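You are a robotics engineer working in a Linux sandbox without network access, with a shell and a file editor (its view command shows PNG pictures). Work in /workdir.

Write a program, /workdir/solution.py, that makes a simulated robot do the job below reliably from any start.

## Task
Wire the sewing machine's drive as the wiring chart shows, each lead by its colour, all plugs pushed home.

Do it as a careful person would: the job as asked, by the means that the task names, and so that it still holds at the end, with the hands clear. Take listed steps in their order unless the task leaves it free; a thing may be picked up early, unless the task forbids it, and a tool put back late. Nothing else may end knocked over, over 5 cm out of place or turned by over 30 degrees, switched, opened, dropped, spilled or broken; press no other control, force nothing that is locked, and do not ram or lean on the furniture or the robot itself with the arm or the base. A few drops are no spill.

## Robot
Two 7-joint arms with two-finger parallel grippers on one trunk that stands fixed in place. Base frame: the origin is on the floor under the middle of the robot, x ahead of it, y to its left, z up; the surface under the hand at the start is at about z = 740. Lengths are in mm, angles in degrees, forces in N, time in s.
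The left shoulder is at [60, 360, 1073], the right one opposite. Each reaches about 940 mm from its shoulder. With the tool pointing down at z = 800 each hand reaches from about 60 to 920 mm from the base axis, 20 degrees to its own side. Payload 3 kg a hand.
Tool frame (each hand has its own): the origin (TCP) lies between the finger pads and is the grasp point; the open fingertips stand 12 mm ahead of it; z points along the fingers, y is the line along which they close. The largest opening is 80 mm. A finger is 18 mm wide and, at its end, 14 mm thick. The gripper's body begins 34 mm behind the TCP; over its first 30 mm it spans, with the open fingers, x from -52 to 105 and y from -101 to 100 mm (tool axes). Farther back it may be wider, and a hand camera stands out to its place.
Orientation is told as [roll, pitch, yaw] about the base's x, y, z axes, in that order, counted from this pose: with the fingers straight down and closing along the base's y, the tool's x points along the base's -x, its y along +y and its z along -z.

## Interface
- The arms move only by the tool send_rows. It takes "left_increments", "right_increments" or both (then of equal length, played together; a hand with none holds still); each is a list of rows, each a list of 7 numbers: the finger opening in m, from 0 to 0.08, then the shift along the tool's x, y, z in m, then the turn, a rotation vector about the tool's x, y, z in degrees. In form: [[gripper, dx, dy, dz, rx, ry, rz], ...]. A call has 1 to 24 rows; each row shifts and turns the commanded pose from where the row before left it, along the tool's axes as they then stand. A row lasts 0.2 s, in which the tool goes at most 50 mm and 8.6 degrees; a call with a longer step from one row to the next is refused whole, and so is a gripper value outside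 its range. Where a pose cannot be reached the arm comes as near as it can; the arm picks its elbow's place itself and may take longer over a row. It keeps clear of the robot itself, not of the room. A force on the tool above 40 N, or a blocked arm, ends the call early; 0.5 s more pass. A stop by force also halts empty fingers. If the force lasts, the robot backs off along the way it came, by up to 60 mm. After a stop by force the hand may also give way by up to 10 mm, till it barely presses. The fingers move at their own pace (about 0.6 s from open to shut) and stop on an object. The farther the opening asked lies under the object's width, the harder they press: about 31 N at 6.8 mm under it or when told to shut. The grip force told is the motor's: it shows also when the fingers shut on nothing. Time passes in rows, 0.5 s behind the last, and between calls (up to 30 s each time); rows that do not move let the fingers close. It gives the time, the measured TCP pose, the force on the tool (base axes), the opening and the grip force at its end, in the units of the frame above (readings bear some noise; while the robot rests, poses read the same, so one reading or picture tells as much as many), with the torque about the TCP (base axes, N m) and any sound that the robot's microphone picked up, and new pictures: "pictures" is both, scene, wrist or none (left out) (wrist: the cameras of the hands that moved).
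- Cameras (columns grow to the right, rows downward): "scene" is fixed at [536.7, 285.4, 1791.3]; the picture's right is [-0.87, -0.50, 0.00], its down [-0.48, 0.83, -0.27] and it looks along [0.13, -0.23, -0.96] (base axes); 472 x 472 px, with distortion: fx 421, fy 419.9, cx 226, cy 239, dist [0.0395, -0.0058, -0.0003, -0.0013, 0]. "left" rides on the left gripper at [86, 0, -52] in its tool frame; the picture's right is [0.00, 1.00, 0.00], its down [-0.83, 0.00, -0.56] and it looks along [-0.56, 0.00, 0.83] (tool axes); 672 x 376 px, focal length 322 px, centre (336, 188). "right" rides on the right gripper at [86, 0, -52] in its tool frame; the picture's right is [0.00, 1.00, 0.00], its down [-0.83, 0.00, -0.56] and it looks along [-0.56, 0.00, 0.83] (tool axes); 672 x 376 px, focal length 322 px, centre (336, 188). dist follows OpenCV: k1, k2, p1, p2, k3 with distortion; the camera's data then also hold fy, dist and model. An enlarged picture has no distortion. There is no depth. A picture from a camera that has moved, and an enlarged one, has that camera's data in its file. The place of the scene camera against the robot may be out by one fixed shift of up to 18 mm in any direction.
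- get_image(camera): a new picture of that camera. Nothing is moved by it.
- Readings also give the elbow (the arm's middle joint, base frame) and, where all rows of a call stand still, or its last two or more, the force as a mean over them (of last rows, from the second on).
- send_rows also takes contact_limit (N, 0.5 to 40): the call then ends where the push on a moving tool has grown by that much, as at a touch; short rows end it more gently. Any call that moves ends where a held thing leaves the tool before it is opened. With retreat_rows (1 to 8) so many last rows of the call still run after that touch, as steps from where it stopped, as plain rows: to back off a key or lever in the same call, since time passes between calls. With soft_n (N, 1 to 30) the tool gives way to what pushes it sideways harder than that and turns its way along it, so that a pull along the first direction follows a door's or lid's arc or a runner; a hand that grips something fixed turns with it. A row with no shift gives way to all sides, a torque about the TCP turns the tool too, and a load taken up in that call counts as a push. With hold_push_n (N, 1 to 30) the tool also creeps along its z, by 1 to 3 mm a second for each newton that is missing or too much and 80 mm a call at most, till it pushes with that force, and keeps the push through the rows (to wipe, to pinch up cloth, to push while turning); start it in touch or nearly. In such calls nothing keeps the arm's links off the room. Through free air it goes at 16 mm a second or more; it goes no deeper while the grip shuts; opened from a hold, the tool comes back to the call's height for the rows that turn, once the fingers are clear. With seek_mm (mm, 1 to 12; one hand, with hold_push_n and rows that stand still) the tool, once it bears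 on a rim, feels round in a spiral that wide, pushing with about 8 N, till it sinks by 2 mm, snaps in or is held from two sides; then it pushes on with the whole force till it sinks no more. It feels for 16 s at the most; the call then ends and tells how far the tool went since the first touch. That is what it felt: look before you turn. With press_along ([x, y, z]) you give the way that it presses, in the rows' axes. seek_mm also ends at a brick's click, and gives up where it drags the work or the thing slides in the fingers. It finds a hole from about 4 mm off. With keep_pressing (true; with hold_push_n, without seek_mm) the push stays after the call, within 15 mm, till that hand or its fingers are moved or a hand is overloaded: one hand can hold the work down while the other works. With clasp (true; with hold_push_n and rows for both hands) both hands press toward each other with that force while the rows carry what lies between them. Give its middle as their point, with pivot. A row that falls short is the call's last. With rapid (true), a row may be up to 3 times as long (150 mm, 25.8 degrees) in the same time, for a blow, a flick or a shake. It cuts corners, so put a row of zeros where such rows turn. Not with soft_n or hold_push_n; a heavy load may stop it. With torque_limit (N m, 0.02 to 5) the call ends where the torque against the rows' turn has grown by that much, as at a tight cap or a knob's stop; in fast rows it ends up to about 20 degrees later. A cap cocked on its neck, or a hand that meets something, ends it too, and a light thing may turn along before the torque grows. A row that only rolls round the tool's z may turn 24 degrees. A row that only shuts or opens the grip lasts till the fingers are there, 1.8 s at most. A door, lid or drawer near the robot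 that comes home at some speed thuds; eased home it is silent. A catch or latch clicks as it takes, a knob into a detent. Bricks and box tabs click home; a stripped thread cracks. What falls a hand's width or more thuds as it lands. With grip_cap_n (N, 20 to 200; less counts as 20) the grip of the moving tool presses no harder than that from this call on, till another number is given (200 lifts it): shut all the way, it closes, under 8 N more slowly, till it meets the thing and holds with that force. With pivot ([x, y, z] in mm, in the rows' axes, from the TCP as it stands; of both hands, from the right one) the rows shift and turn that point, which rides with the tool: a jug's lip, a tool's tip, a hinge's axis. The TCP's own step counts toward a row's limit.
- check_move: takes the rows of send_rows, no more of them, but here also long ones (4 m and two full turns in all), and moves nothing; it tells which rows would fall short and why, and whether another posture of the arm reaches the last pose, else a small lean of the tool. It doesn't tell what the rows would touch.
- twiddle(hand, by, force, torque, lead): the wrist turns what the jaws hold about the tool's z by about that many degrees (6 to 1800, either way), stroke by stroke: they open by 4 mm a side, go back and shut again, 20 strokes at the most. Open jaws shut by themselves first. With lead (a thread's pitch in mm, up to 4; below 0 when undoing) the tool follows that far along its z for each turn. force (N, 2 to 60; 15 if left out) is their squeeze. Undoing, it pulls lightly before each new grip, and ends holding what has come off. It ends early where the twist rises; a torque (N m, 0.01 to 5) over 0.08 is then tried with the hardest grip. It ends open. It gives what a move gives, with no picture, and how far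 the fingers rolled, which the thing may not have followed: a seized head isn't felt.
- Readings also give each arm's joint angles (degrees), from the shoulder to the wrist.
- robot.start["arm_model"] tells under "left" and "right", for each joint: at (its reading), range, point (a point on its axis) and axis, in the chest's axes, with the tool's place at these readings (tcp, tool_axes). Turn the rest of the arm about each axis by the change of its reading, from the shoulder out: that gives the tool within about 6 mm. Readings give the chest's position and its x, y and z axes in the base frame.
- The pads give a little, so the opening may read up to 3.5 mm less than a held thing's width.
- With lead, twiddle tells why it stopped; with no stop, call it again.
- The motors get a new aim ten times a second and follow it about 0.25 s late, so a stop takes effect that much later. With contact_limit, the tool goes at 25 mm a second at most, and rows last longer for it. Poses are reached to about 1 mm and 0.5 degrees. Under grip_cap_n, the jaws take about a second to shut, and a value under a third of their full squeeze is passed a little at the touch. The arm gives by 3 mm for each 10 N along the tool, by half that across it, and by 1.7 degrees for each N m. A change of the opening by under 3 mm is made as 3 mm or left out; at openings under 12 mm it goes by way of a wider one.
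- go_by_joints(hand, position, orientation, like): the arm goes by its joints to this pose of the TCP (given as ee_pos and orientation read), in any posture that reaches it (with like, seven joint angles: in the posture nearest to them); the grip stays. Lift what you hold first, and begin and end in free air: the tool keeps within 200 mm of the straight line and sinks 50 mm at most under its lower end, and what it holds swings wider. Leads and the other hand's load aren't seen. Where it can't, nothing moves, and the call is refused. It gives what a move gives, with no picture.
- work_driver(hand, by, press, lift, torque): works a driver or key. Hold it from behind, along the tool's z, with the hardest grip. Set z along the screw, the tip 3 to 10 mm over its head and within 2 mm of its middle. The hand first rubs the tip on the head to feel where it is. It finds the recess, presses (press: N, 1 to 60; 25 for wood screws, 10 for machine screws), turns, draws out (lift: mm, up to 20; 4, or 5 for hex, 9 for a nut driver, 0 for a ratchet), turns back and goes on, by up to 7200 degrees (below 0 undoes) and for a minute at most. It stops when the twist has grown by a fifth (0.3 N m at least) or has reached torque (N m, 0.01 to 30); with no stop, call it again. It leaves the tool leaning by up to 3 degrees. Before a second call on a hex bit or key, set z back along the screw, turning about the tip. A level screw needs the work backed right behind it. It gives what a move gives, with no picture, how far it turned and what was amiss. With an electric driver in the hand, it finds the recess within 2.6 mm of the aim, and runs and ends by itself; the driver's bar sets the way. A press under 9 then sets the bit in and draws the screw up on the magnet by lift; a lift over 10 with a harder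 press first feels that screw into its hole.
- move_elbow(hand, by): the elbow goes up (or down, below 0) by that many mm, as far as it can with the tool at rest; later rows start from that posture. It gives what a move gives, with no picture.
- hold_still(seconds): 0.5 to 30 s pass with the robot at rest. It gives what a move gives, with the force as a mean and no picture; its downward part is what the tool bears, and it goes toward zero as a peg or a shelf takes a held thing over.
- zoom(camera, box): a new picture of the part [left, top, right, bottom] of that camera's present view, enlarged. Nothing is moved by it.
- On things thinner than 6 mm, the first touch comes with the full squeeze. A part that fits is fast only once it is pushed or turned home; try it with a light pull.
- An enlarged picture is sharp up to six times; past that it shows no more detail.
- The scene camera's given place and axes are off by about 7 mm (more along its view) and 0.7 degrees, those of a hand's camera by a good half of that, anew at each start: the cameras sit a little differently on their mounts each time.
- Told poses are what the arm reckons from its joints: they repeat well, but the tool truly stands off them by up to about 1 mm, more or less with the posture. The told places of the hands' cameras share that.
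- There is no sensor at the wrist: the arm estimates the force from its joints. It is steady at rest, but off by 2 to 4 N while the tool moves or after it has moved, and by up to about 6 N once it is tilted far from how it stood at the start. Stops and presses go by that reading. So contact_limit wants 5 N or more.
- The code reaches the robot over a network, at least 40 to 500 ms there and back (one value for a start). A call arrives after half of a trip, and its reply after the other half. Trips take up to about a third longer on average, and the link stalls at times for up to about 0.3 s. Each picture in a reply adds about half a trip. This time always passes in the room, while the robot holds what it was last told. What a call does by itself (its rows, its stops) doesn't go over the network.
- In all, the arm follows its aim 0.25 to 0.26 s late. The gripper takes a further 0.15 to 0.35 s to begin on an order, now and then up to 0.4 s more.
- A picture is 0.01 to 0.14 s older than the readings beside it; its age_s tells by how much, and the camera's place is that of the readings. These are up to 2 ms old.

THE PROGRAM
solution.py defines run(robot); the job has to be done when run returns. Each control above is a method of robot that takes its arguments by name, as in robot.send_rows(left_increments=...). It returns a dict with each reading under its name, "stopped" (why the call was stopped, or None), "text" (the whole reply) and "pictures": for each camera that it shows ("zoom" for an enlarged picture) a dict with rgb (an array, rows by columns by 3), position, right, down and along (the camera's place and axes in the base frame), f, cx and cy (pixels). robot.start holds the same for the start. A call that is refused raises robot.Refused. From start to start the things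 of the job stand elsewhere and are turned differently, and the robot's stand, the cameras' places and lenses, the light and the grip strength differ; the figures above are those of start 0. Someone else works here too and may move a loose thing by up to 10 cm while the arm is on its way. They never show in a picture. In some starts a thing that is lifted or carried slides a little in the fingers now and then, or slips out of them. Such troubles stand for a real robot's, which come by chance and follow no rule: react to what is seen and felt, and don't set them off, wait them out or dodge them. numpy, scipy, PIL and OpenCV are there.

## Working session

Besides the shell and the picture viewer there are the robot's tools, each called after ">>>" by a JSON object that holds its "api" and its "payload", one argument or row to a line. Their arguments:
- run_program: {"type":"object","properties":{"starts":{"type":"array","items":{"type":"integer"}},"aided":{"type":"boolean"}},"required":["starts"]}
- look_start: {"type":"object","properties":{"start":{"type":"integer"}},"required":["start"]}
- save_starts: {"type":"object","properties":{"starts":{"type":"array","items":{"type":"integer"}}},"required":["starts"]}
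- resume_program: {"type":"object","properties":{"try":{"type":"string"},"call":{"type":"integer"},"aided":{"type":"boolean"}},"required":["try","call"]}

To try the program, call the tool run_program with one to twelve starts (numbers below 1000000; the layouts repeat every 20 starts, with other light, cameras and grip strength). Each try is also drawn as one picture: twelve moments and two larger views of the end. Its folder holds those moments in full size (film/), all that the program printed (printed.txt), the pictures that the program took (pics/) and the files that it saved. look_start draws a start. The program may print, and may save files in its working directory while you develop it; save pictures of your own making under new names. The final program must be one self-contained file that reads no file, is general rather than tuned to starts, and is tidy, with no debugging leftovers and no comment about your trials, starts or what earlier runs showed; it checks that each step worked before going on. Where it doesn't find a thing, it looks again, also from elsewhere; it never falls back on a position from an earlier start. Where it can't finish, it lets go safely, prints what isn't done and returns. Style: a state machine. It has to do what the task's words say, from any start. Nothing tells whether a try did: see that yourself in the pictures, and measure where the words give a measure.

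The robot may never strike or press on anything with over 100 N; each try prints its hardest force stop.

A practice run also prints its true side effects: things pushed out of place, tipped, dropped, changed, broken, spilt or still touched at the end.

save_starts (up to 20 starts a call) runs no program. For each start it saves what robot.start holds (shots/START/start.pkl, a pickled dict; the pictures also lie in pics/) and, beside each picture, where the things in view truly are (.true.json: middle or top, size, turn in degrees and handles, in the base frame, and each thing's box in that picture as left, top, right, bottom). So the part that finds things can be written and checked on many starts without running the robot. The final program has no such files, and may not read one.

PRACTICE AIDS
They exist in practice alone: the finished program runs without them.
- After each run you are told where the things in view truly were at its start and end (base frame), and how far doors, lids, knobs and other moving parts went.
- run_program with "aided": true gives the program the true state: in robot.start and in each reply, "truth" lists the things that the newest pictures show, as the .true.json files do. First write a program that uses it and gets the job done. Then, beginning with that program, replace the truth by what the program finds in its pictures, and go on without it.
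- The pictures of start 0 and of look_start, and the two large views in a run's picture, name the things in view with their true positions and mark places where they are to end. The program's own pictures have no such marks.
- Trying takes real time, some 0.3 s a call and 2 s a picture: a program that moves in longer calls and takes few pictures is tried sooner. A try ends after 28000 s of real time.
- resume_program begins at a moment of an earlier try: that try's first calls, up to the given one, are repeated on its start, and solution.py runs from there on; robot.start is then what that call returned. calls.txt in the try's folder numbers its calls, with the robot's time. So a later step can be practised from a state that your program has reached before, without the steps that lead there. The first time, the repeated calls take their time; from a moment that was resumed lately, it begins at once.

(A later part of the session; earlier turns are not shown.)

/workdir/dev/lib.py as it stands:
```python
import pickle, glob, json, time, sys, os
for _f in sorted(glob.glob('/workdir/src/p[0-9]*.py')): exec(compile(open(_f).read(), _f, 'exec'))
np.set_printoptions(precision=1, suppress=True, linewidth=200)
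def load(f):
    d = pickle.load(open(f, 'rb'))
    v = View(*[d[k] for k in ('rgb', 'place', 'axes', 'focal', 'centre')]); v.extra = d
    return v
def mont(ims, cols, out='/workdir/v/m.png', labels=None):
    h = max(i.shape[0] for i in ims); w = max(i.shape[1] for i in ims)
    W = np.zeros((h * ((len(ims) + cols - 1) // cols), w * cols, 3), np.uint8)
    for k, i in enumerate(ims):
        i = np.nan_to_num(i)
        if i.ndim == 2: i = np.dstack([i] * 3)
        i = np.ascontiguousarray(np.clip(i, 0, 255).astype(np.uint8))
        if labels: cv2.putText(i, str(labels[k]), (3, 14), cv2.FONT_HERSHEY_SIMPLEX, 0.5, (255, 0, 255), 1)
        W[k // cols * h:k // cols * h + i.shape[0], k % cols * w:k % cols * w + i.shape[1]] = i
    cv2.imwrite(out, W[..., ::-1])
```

>>> {"api": "run_program", "payload": {
  "starts": [160,161,162,163,164,165,166,167,168,169,170,171]
}}

```text
start 160: the program ran to its end; ended at 1225 s after 650 calls; force stops 0; side effects: none; picture: runs/063_start160/film.png
truly, at the start (base frame, mm): red lead middle [710.0, 291.0, 743.0]; red plug middle [697.0, 145.0, 749.0], turned -23.0 degrees; red plug middle [664.0, 159.0, 749.0], turned -23.0 degrees; yellow lead middle [574.0, 376.0, 744.0]; yellow plug middle [609.0, 234.0, 747.0], turned 8.0 degrees; yellow plug middle [573.0, 235.0, 747.0], turned 5.0 degrees; green lead middle [541.0, 336.0, 743.0]; green plug middle [532.0, 192.0, 747.0], turned -9.0 degrees; green plug middle [497.0, 199.0, 747.0], turned -9.0 degrees; blue lead middle [617.0, -113.0, 744.0]; blue plug middle [700.0, -1.0, 747.0], turned -24.0 degrees; blue plug middle [668.0, 27.0, 747.0], turned -28.0 degrees; black lead middle [601.0, -61.0, 744.0]; black plug middle [609.0, 80.0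, 746.0], turned 6.0 degrees; black plug middle [573.0, 80.0, 746.0], turned 1.0 degrees; white lead middle [481.0, -169.0, 743.0]
truly, at the end (base frame, mm): red lead middle [610.0, 228.0, 759.0]; red plug middle [732.0, 355.0, 774.0], turned 91.0 degrees; red plug middle [732.0, 159.0, 774.0], turned 90.0 degrees; yellow lead middle [596.0, 224.0, 758.0]; yellow plug middle [732.0, 295.0, 774.0], turned 91.0 degrees; yellow plug middle [732.0, 198.0, 774.0], turned 90.0 degrees; green lead middle [625.0, 292.0, 757.0]; green plug middle [732.0, 465.0, 774.0], turned 91.0 degrees; green plug middle [732.0, 120.0, 774.0], turned 90.0 degrees; blue lead middle [626.0, -58.0, 757.0]; blue plug middle [732.0, -97.0, 774.0], turned -90.0 degrees; blue plug middle [732.0, 42.0, 774.0], turned -90.0 degrees; black lead middle [629.0, -43.0, 763.0]; black plug middle [731.0, -198.0, 774.0], turned -91.0 degrees; black plug middle [731.0, 80.0, 774.0], turned -90.0 degrees; white lead middle [612.0, -141.0, 757.0]

start 161: the program ran to its end; ended at 1175 s after 692 calls; force stops 0; side effects: none; picture: runs/063_start161/film.png
truly, at the start (base frame, mm): red lead middle [582.0, 223.0, 748.0]; red plug middle [653.0, 98.0, 749.0], turned 21.0 degrees; red plug middle [619.0, 85.0, 749.0], turned 21.0 degrees; yellow lead middle [585.0, 393.0, 743.0]; yellow plug middle [546.0, 254.0, 747.0], turned -23.0 degrees; yellow plug middle [513.0, 268.0, 747.0], turned -23.0 degrees; green lead middle [480.0, 263.0, 743.0]; green plug middle [548.0, 134.0, 747.0], turned 14.0 degrees; green plug middle [513.0, 125.0, 747.0], turned 14.0 degrees; blue lead middle [651.0, -171.0, 743.0]; blue plug middle [642.0, -27.0, 747.0], turned 11.0 degrees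; blue plug middle [607.0, -34.0, 747.0], turned 11.0 degrees; black lead middle [549.0, -153.0, 743.0]; black plug middle [564.0, -11.0, 746.0], turned 1.0 degrees; black plug middle [528.0, -12.0, 746.0], turned 1.0 degrees; white lead middle [450.0, -227.0, 743.0]
truly, at the end (base frame, mm): red lead middle [547.0, 257.0, 755.0]; red plug middle [682.0, 355.0, 774.0], turned 90.0 degrees; red plug middle [682.0, 159.0, 774.0], turned 90.0 degrees; yellow lead middle [543.0, 256.0, 755.0]; yellow plug middle [682.0, 295.0, 774.0], turned 90.0 degrees; yellow plug middle [682.0, 198.0, 774.0], turned 89.0 degrees; green lead middle [577.0, 290.0, 754.0]; green plug middle [682.0, 465.0, 774.0], turned 90.0 degrees; green plug middle [682.0, 120.0, 773.0], turned 90.0 degrees; blue lead middle [544.0, -27.0, 754.0]; blue plug middle [682.0, -96.0, 774.0], turned -90.0 degrees; blue plug middle [682.0, 41.0, 774.0], turned -88.0 degrees; black lead middle [560.0, -59.0, 755.0]; black plug middle [680.0, -198.0, 773.0], turned -90.0 degrees; black plug middle [681.0, 81.0, 774.0], turned -90.0 degrees; white lead middle [590.0, -89.0, 777.0]
approach: the black plug is not where it was seen

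start 162: the program ran to its end; ended at 1263 s after 699 calls; force stops 0; side effects: none; picture: runs/063_start162/film.png
truly, at the start (base frame, mm): red lead middle [691.0, 337.0, 743.0]; red plug middle [681.0, 193.0, 749.0], turned -11.0 degrees; red plug middle [645.0, 200.0, 749.0], turned -11.0 degrees; yellow lead middle [527.0, 310.0, 743.0]; yellow plug middle [573.0, 182.0, 747.0], turned 2.0 degrees; yellow plug middle [544.0, 162.0, 747.0], turned 20.0 degrees; green lead middle [501.0, 427.0, 745.0]; green plug middle [515.0, 290.0, 747.0], turned -2.0 degrees; green plug middle [487.0, 278.0, 747.0], turned 1.0 degrees; blue lead middle [631.0, -158.0, 743.0]; blue plug middle [666.0, -18.0, 747.0], turned -7.0 degrees; blue plug middle [631.0, -14.0, 747.0], turned -7.0 degrees; black lead middle [573.0, -32.0, 743.0]; black plug middle [662.0, 79.0, 746.0], turned -28.0 degrees; black plug middle [631.0, 97.0, 746.0], turned -34.0 degrees; white lead middle [526.0, -119.0, 744.0]
truly, at the end (base frame, mm): red lead middle [604.0, 307.0, 752.0]; red plug middle [732.0, 405.0, 774.0], turned 90.0 degrees; red plug middle [732.0, 209.0, 774.0], turned 90.0 degrees; yellow lead middle [593.0, 308.0, 755.0]; yellow plug middle [732.0, 345.0, 774.0], turned 89.0 degrees; yellow plug middle [732.0, 248.0, 774.0], turned 90.0 degrees; green lead middle [649.0, 339.0, 768.0]; green plug middle [732.0, 170.0, 774.0], turned 90.0 degrees; green plug middle [732.0, 515.0, 774.0], turned 91.0 degrees; blue lead middle [596.0, 5.0, 752.0]; blue plug middle [732.0, -47.0, 774.0], turned -89.0 degrees; blue plug middle [732.0, 92.0, 774.0], turned -90.0 degrees; black lead middle [610.0, -7.0, 756.0]; black plug middle [731.0, -148.0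, 774.0], turned -90.0 degrees; black plug middle [731.0, 131.0, 774.0], turned -89.0 degrees; white lead middle [612.0, -91.0, 757.0]
carry: the left hand is held up at [696. 517. 790.]

start 163: the program ran to its end; ended at 1201 s after 694 calls; force stops 0; side effects: none; picture: runs/063_start163/film.png
truly, at the start (base frame, mm): red lead middle [573.0, 408.0, 743.0]; red plug middle [606.0, 267.0, 749.0], turned 6.0 degrees; red plug middle [570.0, 263.0, 749.0], turned 6.0 degrees; yellow lead middle [505.0, 235.0, 743.0]; yellow plug middle [565.0, 104.0, 747.0], turned 17.0 degrees; yellow plug middle [531.0, 93.0, 747.0], turned 17.0 degrees; green lead middle [416.0, 422.0, 743.0]; green plug middle [437.0, 280.0, 747.0], turned 1.0 degrees; green plug middle [401.0, 279.0, 747.0], turned 1.0 degrees; blue lead middle [585.0, -205.0, 743.0]; blue plug middle [578.0, -59.0, 747.0], turned 19.0 degrees; blue plug middle [544.0, -71.0, 747.0], turned 19.0 degrees; black lead middle [451.0, -147.0, 744.0]; black plug middle [498.0, -8.0, 746.0], turned -14.0 degrees; black plug middle [465.0, -10.0, 746.0], turned -12.0 degrees; white lead middle [423.0, -38.0, 743.0]
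truly, at the end (base frame, mm): red lead middle [500.0, 263.0, 752.0]; red plug middle [632.0, 355.0, 774.0], turned 90.0 degrees; red plug middle [632.0, 159.0, 774.0], turned 90.0 degrees; yellow lead middle [493.0, 244.0, 753.0]; yellow plug middle [632.0, 295.0, 774.0], turned 90.0 degrees; yellow plug middle [632.0, 197.0, 774.0], turned 90.0 degrees; green lead middle [525.0, 292.0, 758.0]; green plug middle [632.0, 465.0, 774.0], turned 90.0 degrees; green plug middle [632.0, 119.0, 774.0], turned 90.0 degrees; blue lead middle [503.0, -50.0, 755.0]; blue plug middle [632.0, -97.0, 774.0], turned -90.0 degrees; blue plug middle [632.0, 41.0, 774.0], turned -89.0 degrees; black lead middle [517.0, -70.0, 753.0]; black plug middle [631.0, -198.0, 774.0], turned -90.0 degrees; black plug middle [630.0, 80.0, 773.0], turned -88.0 degrees; white lead middle [512.0, -130.0, 755.0]

start 164: the program ran to its end; ended at 1273 s after 698 calls; force stops 0; side effects: none; picture: runs/063_start164/film.png
truly, at the start (base frame, mm): red lead middle [614.0, 191.0, 743.0]; red plug middle [606.0, 45.0, 749.0], turned -21.0 degrees; red plug middle [572.0, 58.0, 749.0], turned -21.0 degrees; yellow lead middle [521.0, 187.0, 743.0]; yellow plug middle [468.0, 53.0, 747.0], turned -29.0 degrees; yellow plug middle [436.0, 70.0, 747.0], turned -29.0 degrees; green lead middle [421.0, 297.0, 743.0]; green plug middle [442.0, 154.0, 747.0], turned 1.0 degrees; green plug middle [406.0, 153.0, 747.0], turned 1.0 degrees; blue lead middle [514.0, -188.0, 744.0]; blue plug middle [581.0, -60.0, 747.0], turned -20.0 degrees; blue plug middle [548.0, -48.0, 747.0], turned -20.0 degrees; black lead middle [482.0, -206.0, 745.0]; black plug middle [491.0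, -62.0, 746.0], turned -3.0 degrees; black plug middle [464.0, -68.0, 746.0], turned -3.0 degrees; white lead middle [425.0, -243.0, 743.0]
truly, at the end (base frame, mm): red lead middle [499.0, 205.0, 753.0]; red plug middle [632.0, 305.0, 774.0], turned 90.0 degrees; red plug middle [632.0, 109.0, 773.0], turned 89.0 degrees; yellow lead middle [492.0, 196.0, 754.0]; yellow plug middle [632.0, 245.0, 774.0], turned 90.0 degrees; yellow plug middle [632.0, 148.0, 774.0], turned 89.0 degrees; green lead middle [526.0, 243.0, 756.0]; green plug middle [632.0, 415.0, 774.0], turned 91.0 degrees; green plug middle [632.0, 70.0, 774.0], turned 89.0 degrees; blue lead middle [494.0, -77.0, 753.0]; blue plug middle [632.0, -147.0, 774.0], turned -90.0 degrees; blue plug middle [632.0, -8.0, 774.0], turned -90.0 degrees; black lead middle [510.0, -109.0, 755.0]; black plug middle [631.0, -248.0, 774.0], turned -90.0 degrees; black plug middle [631.0, 31.0, 773.0], turned -90.0 degrees; white lead middle [513.0, -189.0, 753.0]
carry: the right hand is held up at [ 391. -167.  812.]
carry: the right hand is held up at [ 389. -177.  835.]

start 165: the program ran to its end; ended at 1198 s after 710 calls; force stops 1, the hardest at 40 N; side effects: none; picture: runs/063_start165/film.png
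truly, at the start (base frame, mm): red lead middle [556.0, 190.0, 748.0]; red plug middle [524.0, 68.0, 749.0], turned 3.0 degrees; red plug middle [488.0, 67.0, 749.0], turned 3.0 degrees; yellow lead middle [559.0, 268.0, 743.0]; yellow plug middle [599.0, 129.0, 747.0], turned 9.0 degrees; yellow plug middle [563.0, 124.0, 747.0], turned 9.0 degrees; green lead middle [482.0, 278.0, 743.0]; green plug middle [514.0, 138.0, 747.0], turned 5.0 degrees; green plug middle [478.0, 134.0, 747.0], turned 5.0 degrees; blue lead middle [563.0, -195.0, 743.0]; blue plug middle [582.0, -52.0, 747.0], turned 0.0 degrees; blue plug middle [546.0, -51.0, 747.0], turned 0.0 degrees; black lead middle [463.0, -173.0, 743.0]; black plug middle [502.0, -36.0, 746.0], turned -9.0 degrees; black plug middle [466.0, -31.0, 746.0], turned -9.0 degrees; white lead middle [344.0, -228.0, 728.0]
truly, at the end (base frame, mm): red lead middle [510.0, 239.0, 758.0]; red plug middle [632.0, 305.0, 774.0], turned 90.0 degrees; red plug middle [632.0, 109.0, 774.0], turned 90.0 degrees; yellow lead middle [495.0, 203.0, 752.0]; yellow plug middle [632.0, 245.0, 774.0], turned 91.0 degrees; yellow plug middle [632.0, 147.0, 774.0], turned 90.0 degrees; green lead middle [525.0, 242.0, 759.0]; green plug middle [632.0, 415.0, 774.0], turned 91.0 degrees; green plug middle [632.0, 69.0, 774.0], turned 90.0 degrees; blue lead middle [496.0, -95.0, 752.0]; blue plug middle [632.0, -147.0, 774.0], turned -90.0 degrees; blue plug middle [632.0, -9.0, 774.0], turned -89.0 degrees; black lead middle [510.0, -106.0, 756.0]; black plug middle [631.0, -248.0, 774.0], turned -90.0 degrees; black plug middle [631.0, 30.0, 774.0], turned -90.0 degrees; white lead middle [511.0, -192.0, 758.0]
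take: the fingers met something at the green plug
take: the left fingers were stopped as they shut
take: the fingers met something at the green plug

start 166: the program ran to its end; ended at 1101 s after 673 calls; force stops 0; side effects: none; picture: runs/063_start166/film.png
truly, at the start (base frame, mm): red lead middle [640.0, 150.0, 743.0]; red plug middle [604.0, 9.0, 749.0], turned -30.0 degrees; red plug middle [573.0, 27.0, 749.0], turned -30.0 degrees; yellow lead middle [525.0, 142.0, 743.0]; yellow plug middle [498.0, 5.0, 747.0], turned -11.0 degrees; yellow plug middle [462.0, 11.0, 747.0], turned -11.0 degrees; green lead middle [381.0, 206.0, 724.0]; green plug middle [476.0, 103.0, 747.0], turned 37.0 degrees; green plug middle [447.0, 82.0, 747.0], turned 36.0 degrees; blue lead middle [641.0, -236.0, 744.0]; blue plug middle [665.0, -95.0, 747.0], turned -4.0 degrees; blue plug middle [633.0, -93.0, 747.0], turned 8.0 degrees; black lead middle [591.0, -202.0, 744.0]; black plug middle [572.0, -61.0, 746.0], turned 14.0 degrees; black plug middle [537.0, -69.0, 746.0], turned 16.0 degrees; white lead middle [472.0, -253.0, 743.0]
truly, at the end (base frame, mm): red lead middle [609.0, 206.0, 758.0]; red plug middle [682.0, 255.0, 774.0], turned 90.0 degrees; red plug middle [682.0, 59.0, 774.0], turned -90.0 degrees; yellow lead middle [546.0, 168.0, 754.0]; yellow plug middle [682.0, 195.0, 774.0], turned 90.0 degrees; yellow plug middle [682.0, 98.0, 774.0], turned 90.0 degrees; green lead middle [575.0, 193.0, 760.0]; green plug middle [682.0, 365.0, 774.0], turned 91.0 degrees; green plug middle [682.0, 20.0, 774.0], turned 90.0 degrees; blue lead middle [589.0, -168.0, 757.0]; blue plug middle [682.0, -196.0, 774.0], turned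 -91.0 degrees; blue plug middle [682.0, -58.0, 774.0], turned -90.0 degrees; black lead middle [603.0, -176.0, 762.0]; black plug middle [681.0, -298.0, 774.0], turned -90.0 degrees; black plug middle [681.0, -19.0, 774.0], turned -90.0 degrees; white lead middle [562.0, -242.0, 755.0]
approach: the white plug is not where it was seen

start 167: the program ran to its end; ended at 1194 s after 618 calls; force stops 0; side effects: none; picture: runs/063_start167/film.png
truly, at the start (base frame, mm): red lead middle [568.0, 299.0, 743.0]; red plug middle [643.0, 176.0, 749.0], turned 24.0 degrees; red plug middle [610.0, 161.0, 749.0], turned 24.0 degrees; yellow lead middle [479.0, 116.0, 743.0]; yellow plug middle [531.0, -15.0, 747.0], turned 15.0 degrees; yellow plug middle [496.0, -24.0, 747.0], turned 15.0 degrees; green lead middle [441.0, 191.0, 743.0]; green plug middle [478.0, 52.0, 747.0], turned 8.0 degrees; green plug middle [442.0, 47.0, 747.0], turned 8.0 degrees; blue lead middle [589.0, -180.0, 743.0]; blue plug middle [627.0, -41.0, 747.0], turned -8.0 degrees; blue plug middle [592.0, -36.0, 747.0], turned -8.0 degrees; black lead middle [494.0, -291.0, 744.0]; black plug middle [551.0, -160.0, 746.0], turned -18.0 degrees; black plug middle [515.0, -151.0, 746.0], turned -15.0 degrees; white lead middle [446.0, -239.0, 744.0]
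truly, at the end (base frame, mm): red lead middle [550.0, 160.0, 752.0]; red plug middle [682.0, 255.0, 774.0], turned 90.0 degrees; red plug middle [682.0, 59.0, 774.0], turned 90.0 degrees; yellow lead middle [545.0, 166.0, 755.0]; yellow plug middle [682.0, 195.0, 774.0], turned 89.0 degrees; yellow plug middle [682.0, 98.0, 774.0], turned 89.0 degrees; green lead middle [575.0, 191.0, 758.0]; green plug middle [682.0, 365.0, 774.0], turned 91.0 degrees; green plug middle [682.0, 19.0, 774.0], turned 90.0 degrees; blue lead middle [547.0, -147.0, 751.0]; blue plug middle [682.0, -198.0, 774.0], turned -88.0 degrees; blue plug middle [682.0, -59.0, 774.0], turned -89.0 degrees; black lead middle [593.0, -196.0, 758.0]; black plug middle [681.0, -298.0, 773.0], turned -89.0 degrees; black plug middle [680.0, -20.0, 773.0], turned -87.0 degrees; white lead middle [606.0, -202.0, 767.0]
approach: the white plug is not where it was seen

start 168: the program ran to its end; ended at 1305 s after 645 calls; force stops 0; side effects: none; picture: runs/063_start168/film.png
truly, at the start (base frame, mm): red lead middle [584.0, 324.0, 743.0]; red plug middle [641.0, 192.0, 749.0], turned 16.0 degrees; red plug middle [606.0, 182.0, 749.0], turned 16.0 degrees; yellow lead middle [502.0, 116.0, 743.0]; yellow plug middle [512.0, -24.0, 747.0], turned 5.0 degrees; yellow plug middle [476.0, -28.0, 747.0], turned 5.0 degrees; green lead middle [426.0, 252.0, 743.0]; green plug middle [467.0, 114.0, 747.0], turned 9.0 degrees; green plug middle [432.0, 108.0, 747.0], turned 9.0 degrees; blue lead middle [662.0, -178.0, 743.0]; blue plug middle [639.0, -34.0, 747.0], turned 34.0 degrees; blue plug middle [610.0, -53.0, 747.0], turned 34.0 degrees; black lead middle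 [585.0, -295.0, 743.0]; black plug middle [539.0, -160.0, 746.0], turned 26.0 degrees; black plug middle [507.0, -176.0, 746.0], turned 26.0 degrees; white lead middle [463.0, -247.0, 743.0]
truly, at the end (base frame, mm): red lead middle [555.0, 187.0, 755.0]; red plug middle [682.0, 255.0, 774.0], turned 90.0 degrees; red plug middle [682.0, 59.0, 774.0], turned 90.0 degrees; yellow lead middle [571.0, 202.0, 753.0]; yellow plug middle [682.0, 195.0, 774.0], turned 90.0 degrees; yellow plug middle [682.0, 97.0, 774.0], turned 90.0 degrees; green lead middle [576.0, 192.0, 757.0]; green plug middle [682.0, 365.0, 774.0], turned 91.0 degrees; green plug middle [682.0, 19.0, 774.0], turned 90.0 degrees; blue lead middle [544.0, -120.0, 753.0]; blue plug middle [682.0, -197.0, 774.0], turned -89.0 degrees; blue plug middle [682.0, -58.0, 774.0], turned -90.0 degrees; black lead middle [560.0, -158.0, 756.0]; black plug middle [681.0, -298.0, 774.0], turned -90.0 degrees; black plug middle [681.0, -20.0, 774.0], turned -90.0 degrees; white lead middle [562.0, -241.0, 756.0]

start 169: the program ran to its end; ended at 1421 s after 788 calls; force stops 0; side effects: none; picture: runs/063_start169/film.png
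truly, at the start (base frame, mm): red lead middle [647.0, 232.0, 743.0]; red plug middle [633.0, 88.0, 749.0], turned -13.0 degrees; red plug middle [597.0, 97.0, 749.0], turned -13.0 degrees; yellow lead middle [544.0, 229.0, 743.0]; yellow plug middle [553.0, 85.0, 747.0], turned -4.0 degrees; yellow plug middle [517.0, 88.0, 747.0], turned -4.0 degrees; green lead middle [430.0, 185.0, 743.0]; green plug middle [472.0, 47.0, 747.0], turned 9.0 degrees; green plug middle [436.0, 41.0, 747.0], turned 9.0 degrees; blue lead middle [561.0, -273.0, 743.0]; blue plug middle [653.0, -162.0, 747.0], turned -32.0 degrees; blue plug middle [622.0, -143.0, 747.0], turned -32.0 degrees; black lead middle [636.0, -193.0, 747.0]; black plug middle [601.0, -60.0, 746.0], turned 19.0 degrees; black plug middle [568.0, -71.0, 746.0], turned 19.0 degrees; white lead middle [401.0, -186.0, 736.0]
truly, at the end (base frame, mm): red lead middle [549.0, 162.0, 753.0]; red plug middle [682.0, 255.0, 774.0], turned 90.0 degrees; red plug middle [682.0, 59.0, 774.0], turned 90.0 degrees; yellow lead middle [545.0, 131.0, 755.0]; yellow plug middle [682.0, 195.0, 774.0], turned 90.0 degrees; yellow plug middle [682.0, 98.0, 774.0], turned 89.0 degrees; green lead middle [577.0, 193.0, 754.0]; green plug middle [682.0, 365.0, 774.0], turned 90.0 degrees; green plug middle [682.0, 20.0, 774.0], turned 89.0 degrees; blue lead middle [554.0, -139.0, 756.0]; blue plug middle [682.0, -197.0, 774.0], turned -90.0 degrees; blue plug middle [682.0, -58.0, 774.0], turned -89.0 degrees; black lead middle [561.0, -170.0, 757.0]; black plug middle [681.0, -298.0, 774.0], turned -90.0 degrees; black plug middle [681.0, -19.0, 774.0], turned -90.0 degrees; white lead middle [562.0, -237.0, 755.0]
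take: the fingers met something at the blue plug
tug: the right hand is held up at [592. -37. 784.]
tug: the right hand is held up at [593. -44. 783.]

start 170: the program ran to its end; ended at 1528 s after 756 calls; force stops 0; side effects: none; picture: runs/063_start170/film.png
truly, at the start (base frame, mm): red lead middle [573.0, 264.0, 743.0]; red plug middle [594.0, 121.0, 749.0], turned 1.0 degrees; red plug middle [558.0, 120.0, 749.0], turned 1.0 degrees; yellow lead middle [468.0, 342.0, 743.0]; yellow plug middle [504.0, 203.0, 747.0], turned 7.0 degrees; yellow plug middle [468.0, 198.0, 747.0], turned 7.0 degrees; green lead middle [367.0, 245.0, 742.0]; green plug middle [420.0, 111.0, 747.0], turned 14.0 degrees; green plug middle [385.0, 102.0, 747.0], turned 14.0 degrees; blue lead middle [582.0, -154.0, 743.0]; blue plug middle [608.0, -14.0, 747.0], turned -2.0 degrees; blue plug middle [572.0, -9.0, 747.0], turned -3.0 degrees; black lead middle [525.0, -191.0, 744.0]; black plug middle [488.0, -52.0, 746.0], turned 23.0 degrees; black plug middle [457.0, -68.0, 746.0], turned 27.0 degrees; white lead middle [465.0, 2.0, 743.0]
truly, at the end (base frame, mm): red lead middle [502.0, 268.0, 757.0]; red plug middle [632.0, 355.0, 774.0], turned 90.0 degrees; red plug middle [632.0, 159.0, 774.0], turned 90.0 degrees; yellow lead middle [510.0, 246.0, 756.0]; yellow plug middle [632.0, 295.0, 774.0], turned 91.0 degrees; yellow plug middle [632.0, 198.0, 774.0], turned 90.0 degrees; green lead middle [526.0, 291.0, 755.0]; green plug middle [632.0, 465.0, 774.0], turned 91.0 degrees; green plug middle [632.0, 119.0, 774.0], turned 90.0 degrees; blue lead middle [498.0, -51.0, 755.0]; blue plug middle [632.0, -97.0, 774.0], turned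 -90.0 degrees; blue plug middle [632.0, 41.0, 774.0], turned -90.0 degrees; black lead middle [511.0, -60.0, 754.0]; black plug middle [631.0, -198.0, 774.0], turned -90.0 degrees; black plug middle [631.0, 80.0, 774.0], turned -90.0 degrees; white lead middle [517.0, -119.0, 757.0]

start 171: the program ran to its end; ended at 1284 s after 687 calls; force stops 0; side effects: none; picture: runs/063_start171/film.png
truly, at the start (base frame, mm): red lead middle [575.0, 266.0, 743.0]; red plug middle [612.0, 127.0, 749.0], turned 8.0 degrees; red plug middle [577.0, 122.0, 749.0], turned 8.0 degrees; yellow lead middle [524.0, 118.0, 743.0]; yellow plug middle [519.0, -28.0, 747.0], turned -17.0 degrees; yellow plug middle [485.0, -17.0, 747.0], turned -17.0 degrees; green lead middle [371.0, 140.0, 742.0]; green plug middle [436.0, 11.0, 747.0], turned 19.0 degrees; green plug middle [402.0, -1.0, 747.0], turned 19.0 degrees; blue lead middle [614.0, -299.0, 743.0]; blue plug middle [597.0, -153.0, 747.0], turned 26.0 degrees; blue plug middle [565.0, -169.0, 747.0], turned 26.0 degrees; black lead middle [526.0, -186.0, 743.0]; black plug middle [594.0, -60.0, 746.0], turned -4.0 degrees; black plug middle [559.0, -58.0, 746.0], turned -4.0 degrees; white lead middle [446.0, -264.0, 743.0]
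truly, at the end (base frame, mm): red lead middle [500.0, 109.0, 754.0]; red plug middle [632.0, 205.0, 774.0], turned 90.0 degrees; red plug middle [632.0, 9.0, 773.0], turned 90.0 degrees; yellow lead middle [493.0, 81.0, 756.0]; yellow plug middle [632.0, 145.0, 774.0], turned 90.0 degrees; yellow plug middle [632.0, 48.0, 774.0], turned 90.0 degrees; green lead middle [523.0, 136.0, 758.0]; green plug middle [632.0, 315.0, 774.0], turned 91.0 degrees; green plug middle [632.0, -30.0, 774.0], turned 90.0 degrees; blue lead middle [514.0, -193.0, 750.0]; blue plug middle [632.0, -108.0, 774.0], turned -90.0 degrees; blue plug middle [633.0, -247.0, 774.0], turned -91.0 degrees; black lead middle [512.0, -205.0, 755.0]; black plug middle [631.0, -348.0, 774.0], turned -91.0 degrees; black plug middle [631.0, -69.0, 774.0], turned -90.0 degrees; white lead middle [512.0, -290.0, 756.0]
```

```bash
cd /workdir && cat dev/ends2.py && python dev/ends2.py 063
```

```text
# usage: ends2.py RUN : the row of sockets in the last overview of each hand (final builds)
exec(open('/workdir/dev/lib.py').read())
def pic(f):
    j=json.load(open(f[:-4]+'.json'))
    return View(cv2.imread(f)[...,::-1].copy(),np.array(j['position']),Rot.from_matrix(np.array([j['right'],j['down'],j['along']]).T).as_matrix(),j['f'],np.array([j['cx'],j['cy']]))
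if sys.argv[0].endswith('ends2.py'):
  rows=[]
  for run in sorted(glob.glob('/workdir/runs/%s_start*'%sys.argv[1])):
    parts=[]
    for hand,side in (('left',1),('right',-1)):
        f=[f for f in sorted(glob.glob(run+'/pics/*_%s.png'%hand),key=lambda f:int(os.path.basename(f).split('_')[0])) if abs(json.load(open(f[:-4]+'.json'))['position'][2]-1110)<4][-1]
        v=pic(f); m=v.place+[185,-150*side,0]
        ys=m[1]+(np.arange(400,0,-0.55) if side==1 else np.arange(0,-410,-0.55)); xs=m[0]+np.arange(12,-52,-0.55)
        xx,yy=np.meshgrid(xs,ys,indexing='ij')
        parts.append(np.nan_to_num(v.sample(v.rgb.astype(np.float32),np.dstack([xx,yy,np.full_like(xx,780)]))).astype(np.uint8))
    im=np.ascontiguousarray(np.hstack(parts)); cv2.putText(im,run.split('start')[1],(2,112),0,0.6,(255,0,255),2); rows.append(im)
  cv2.imwrite('/workdir/v/m.png',np.vstack(rows)[...,::-1])
```

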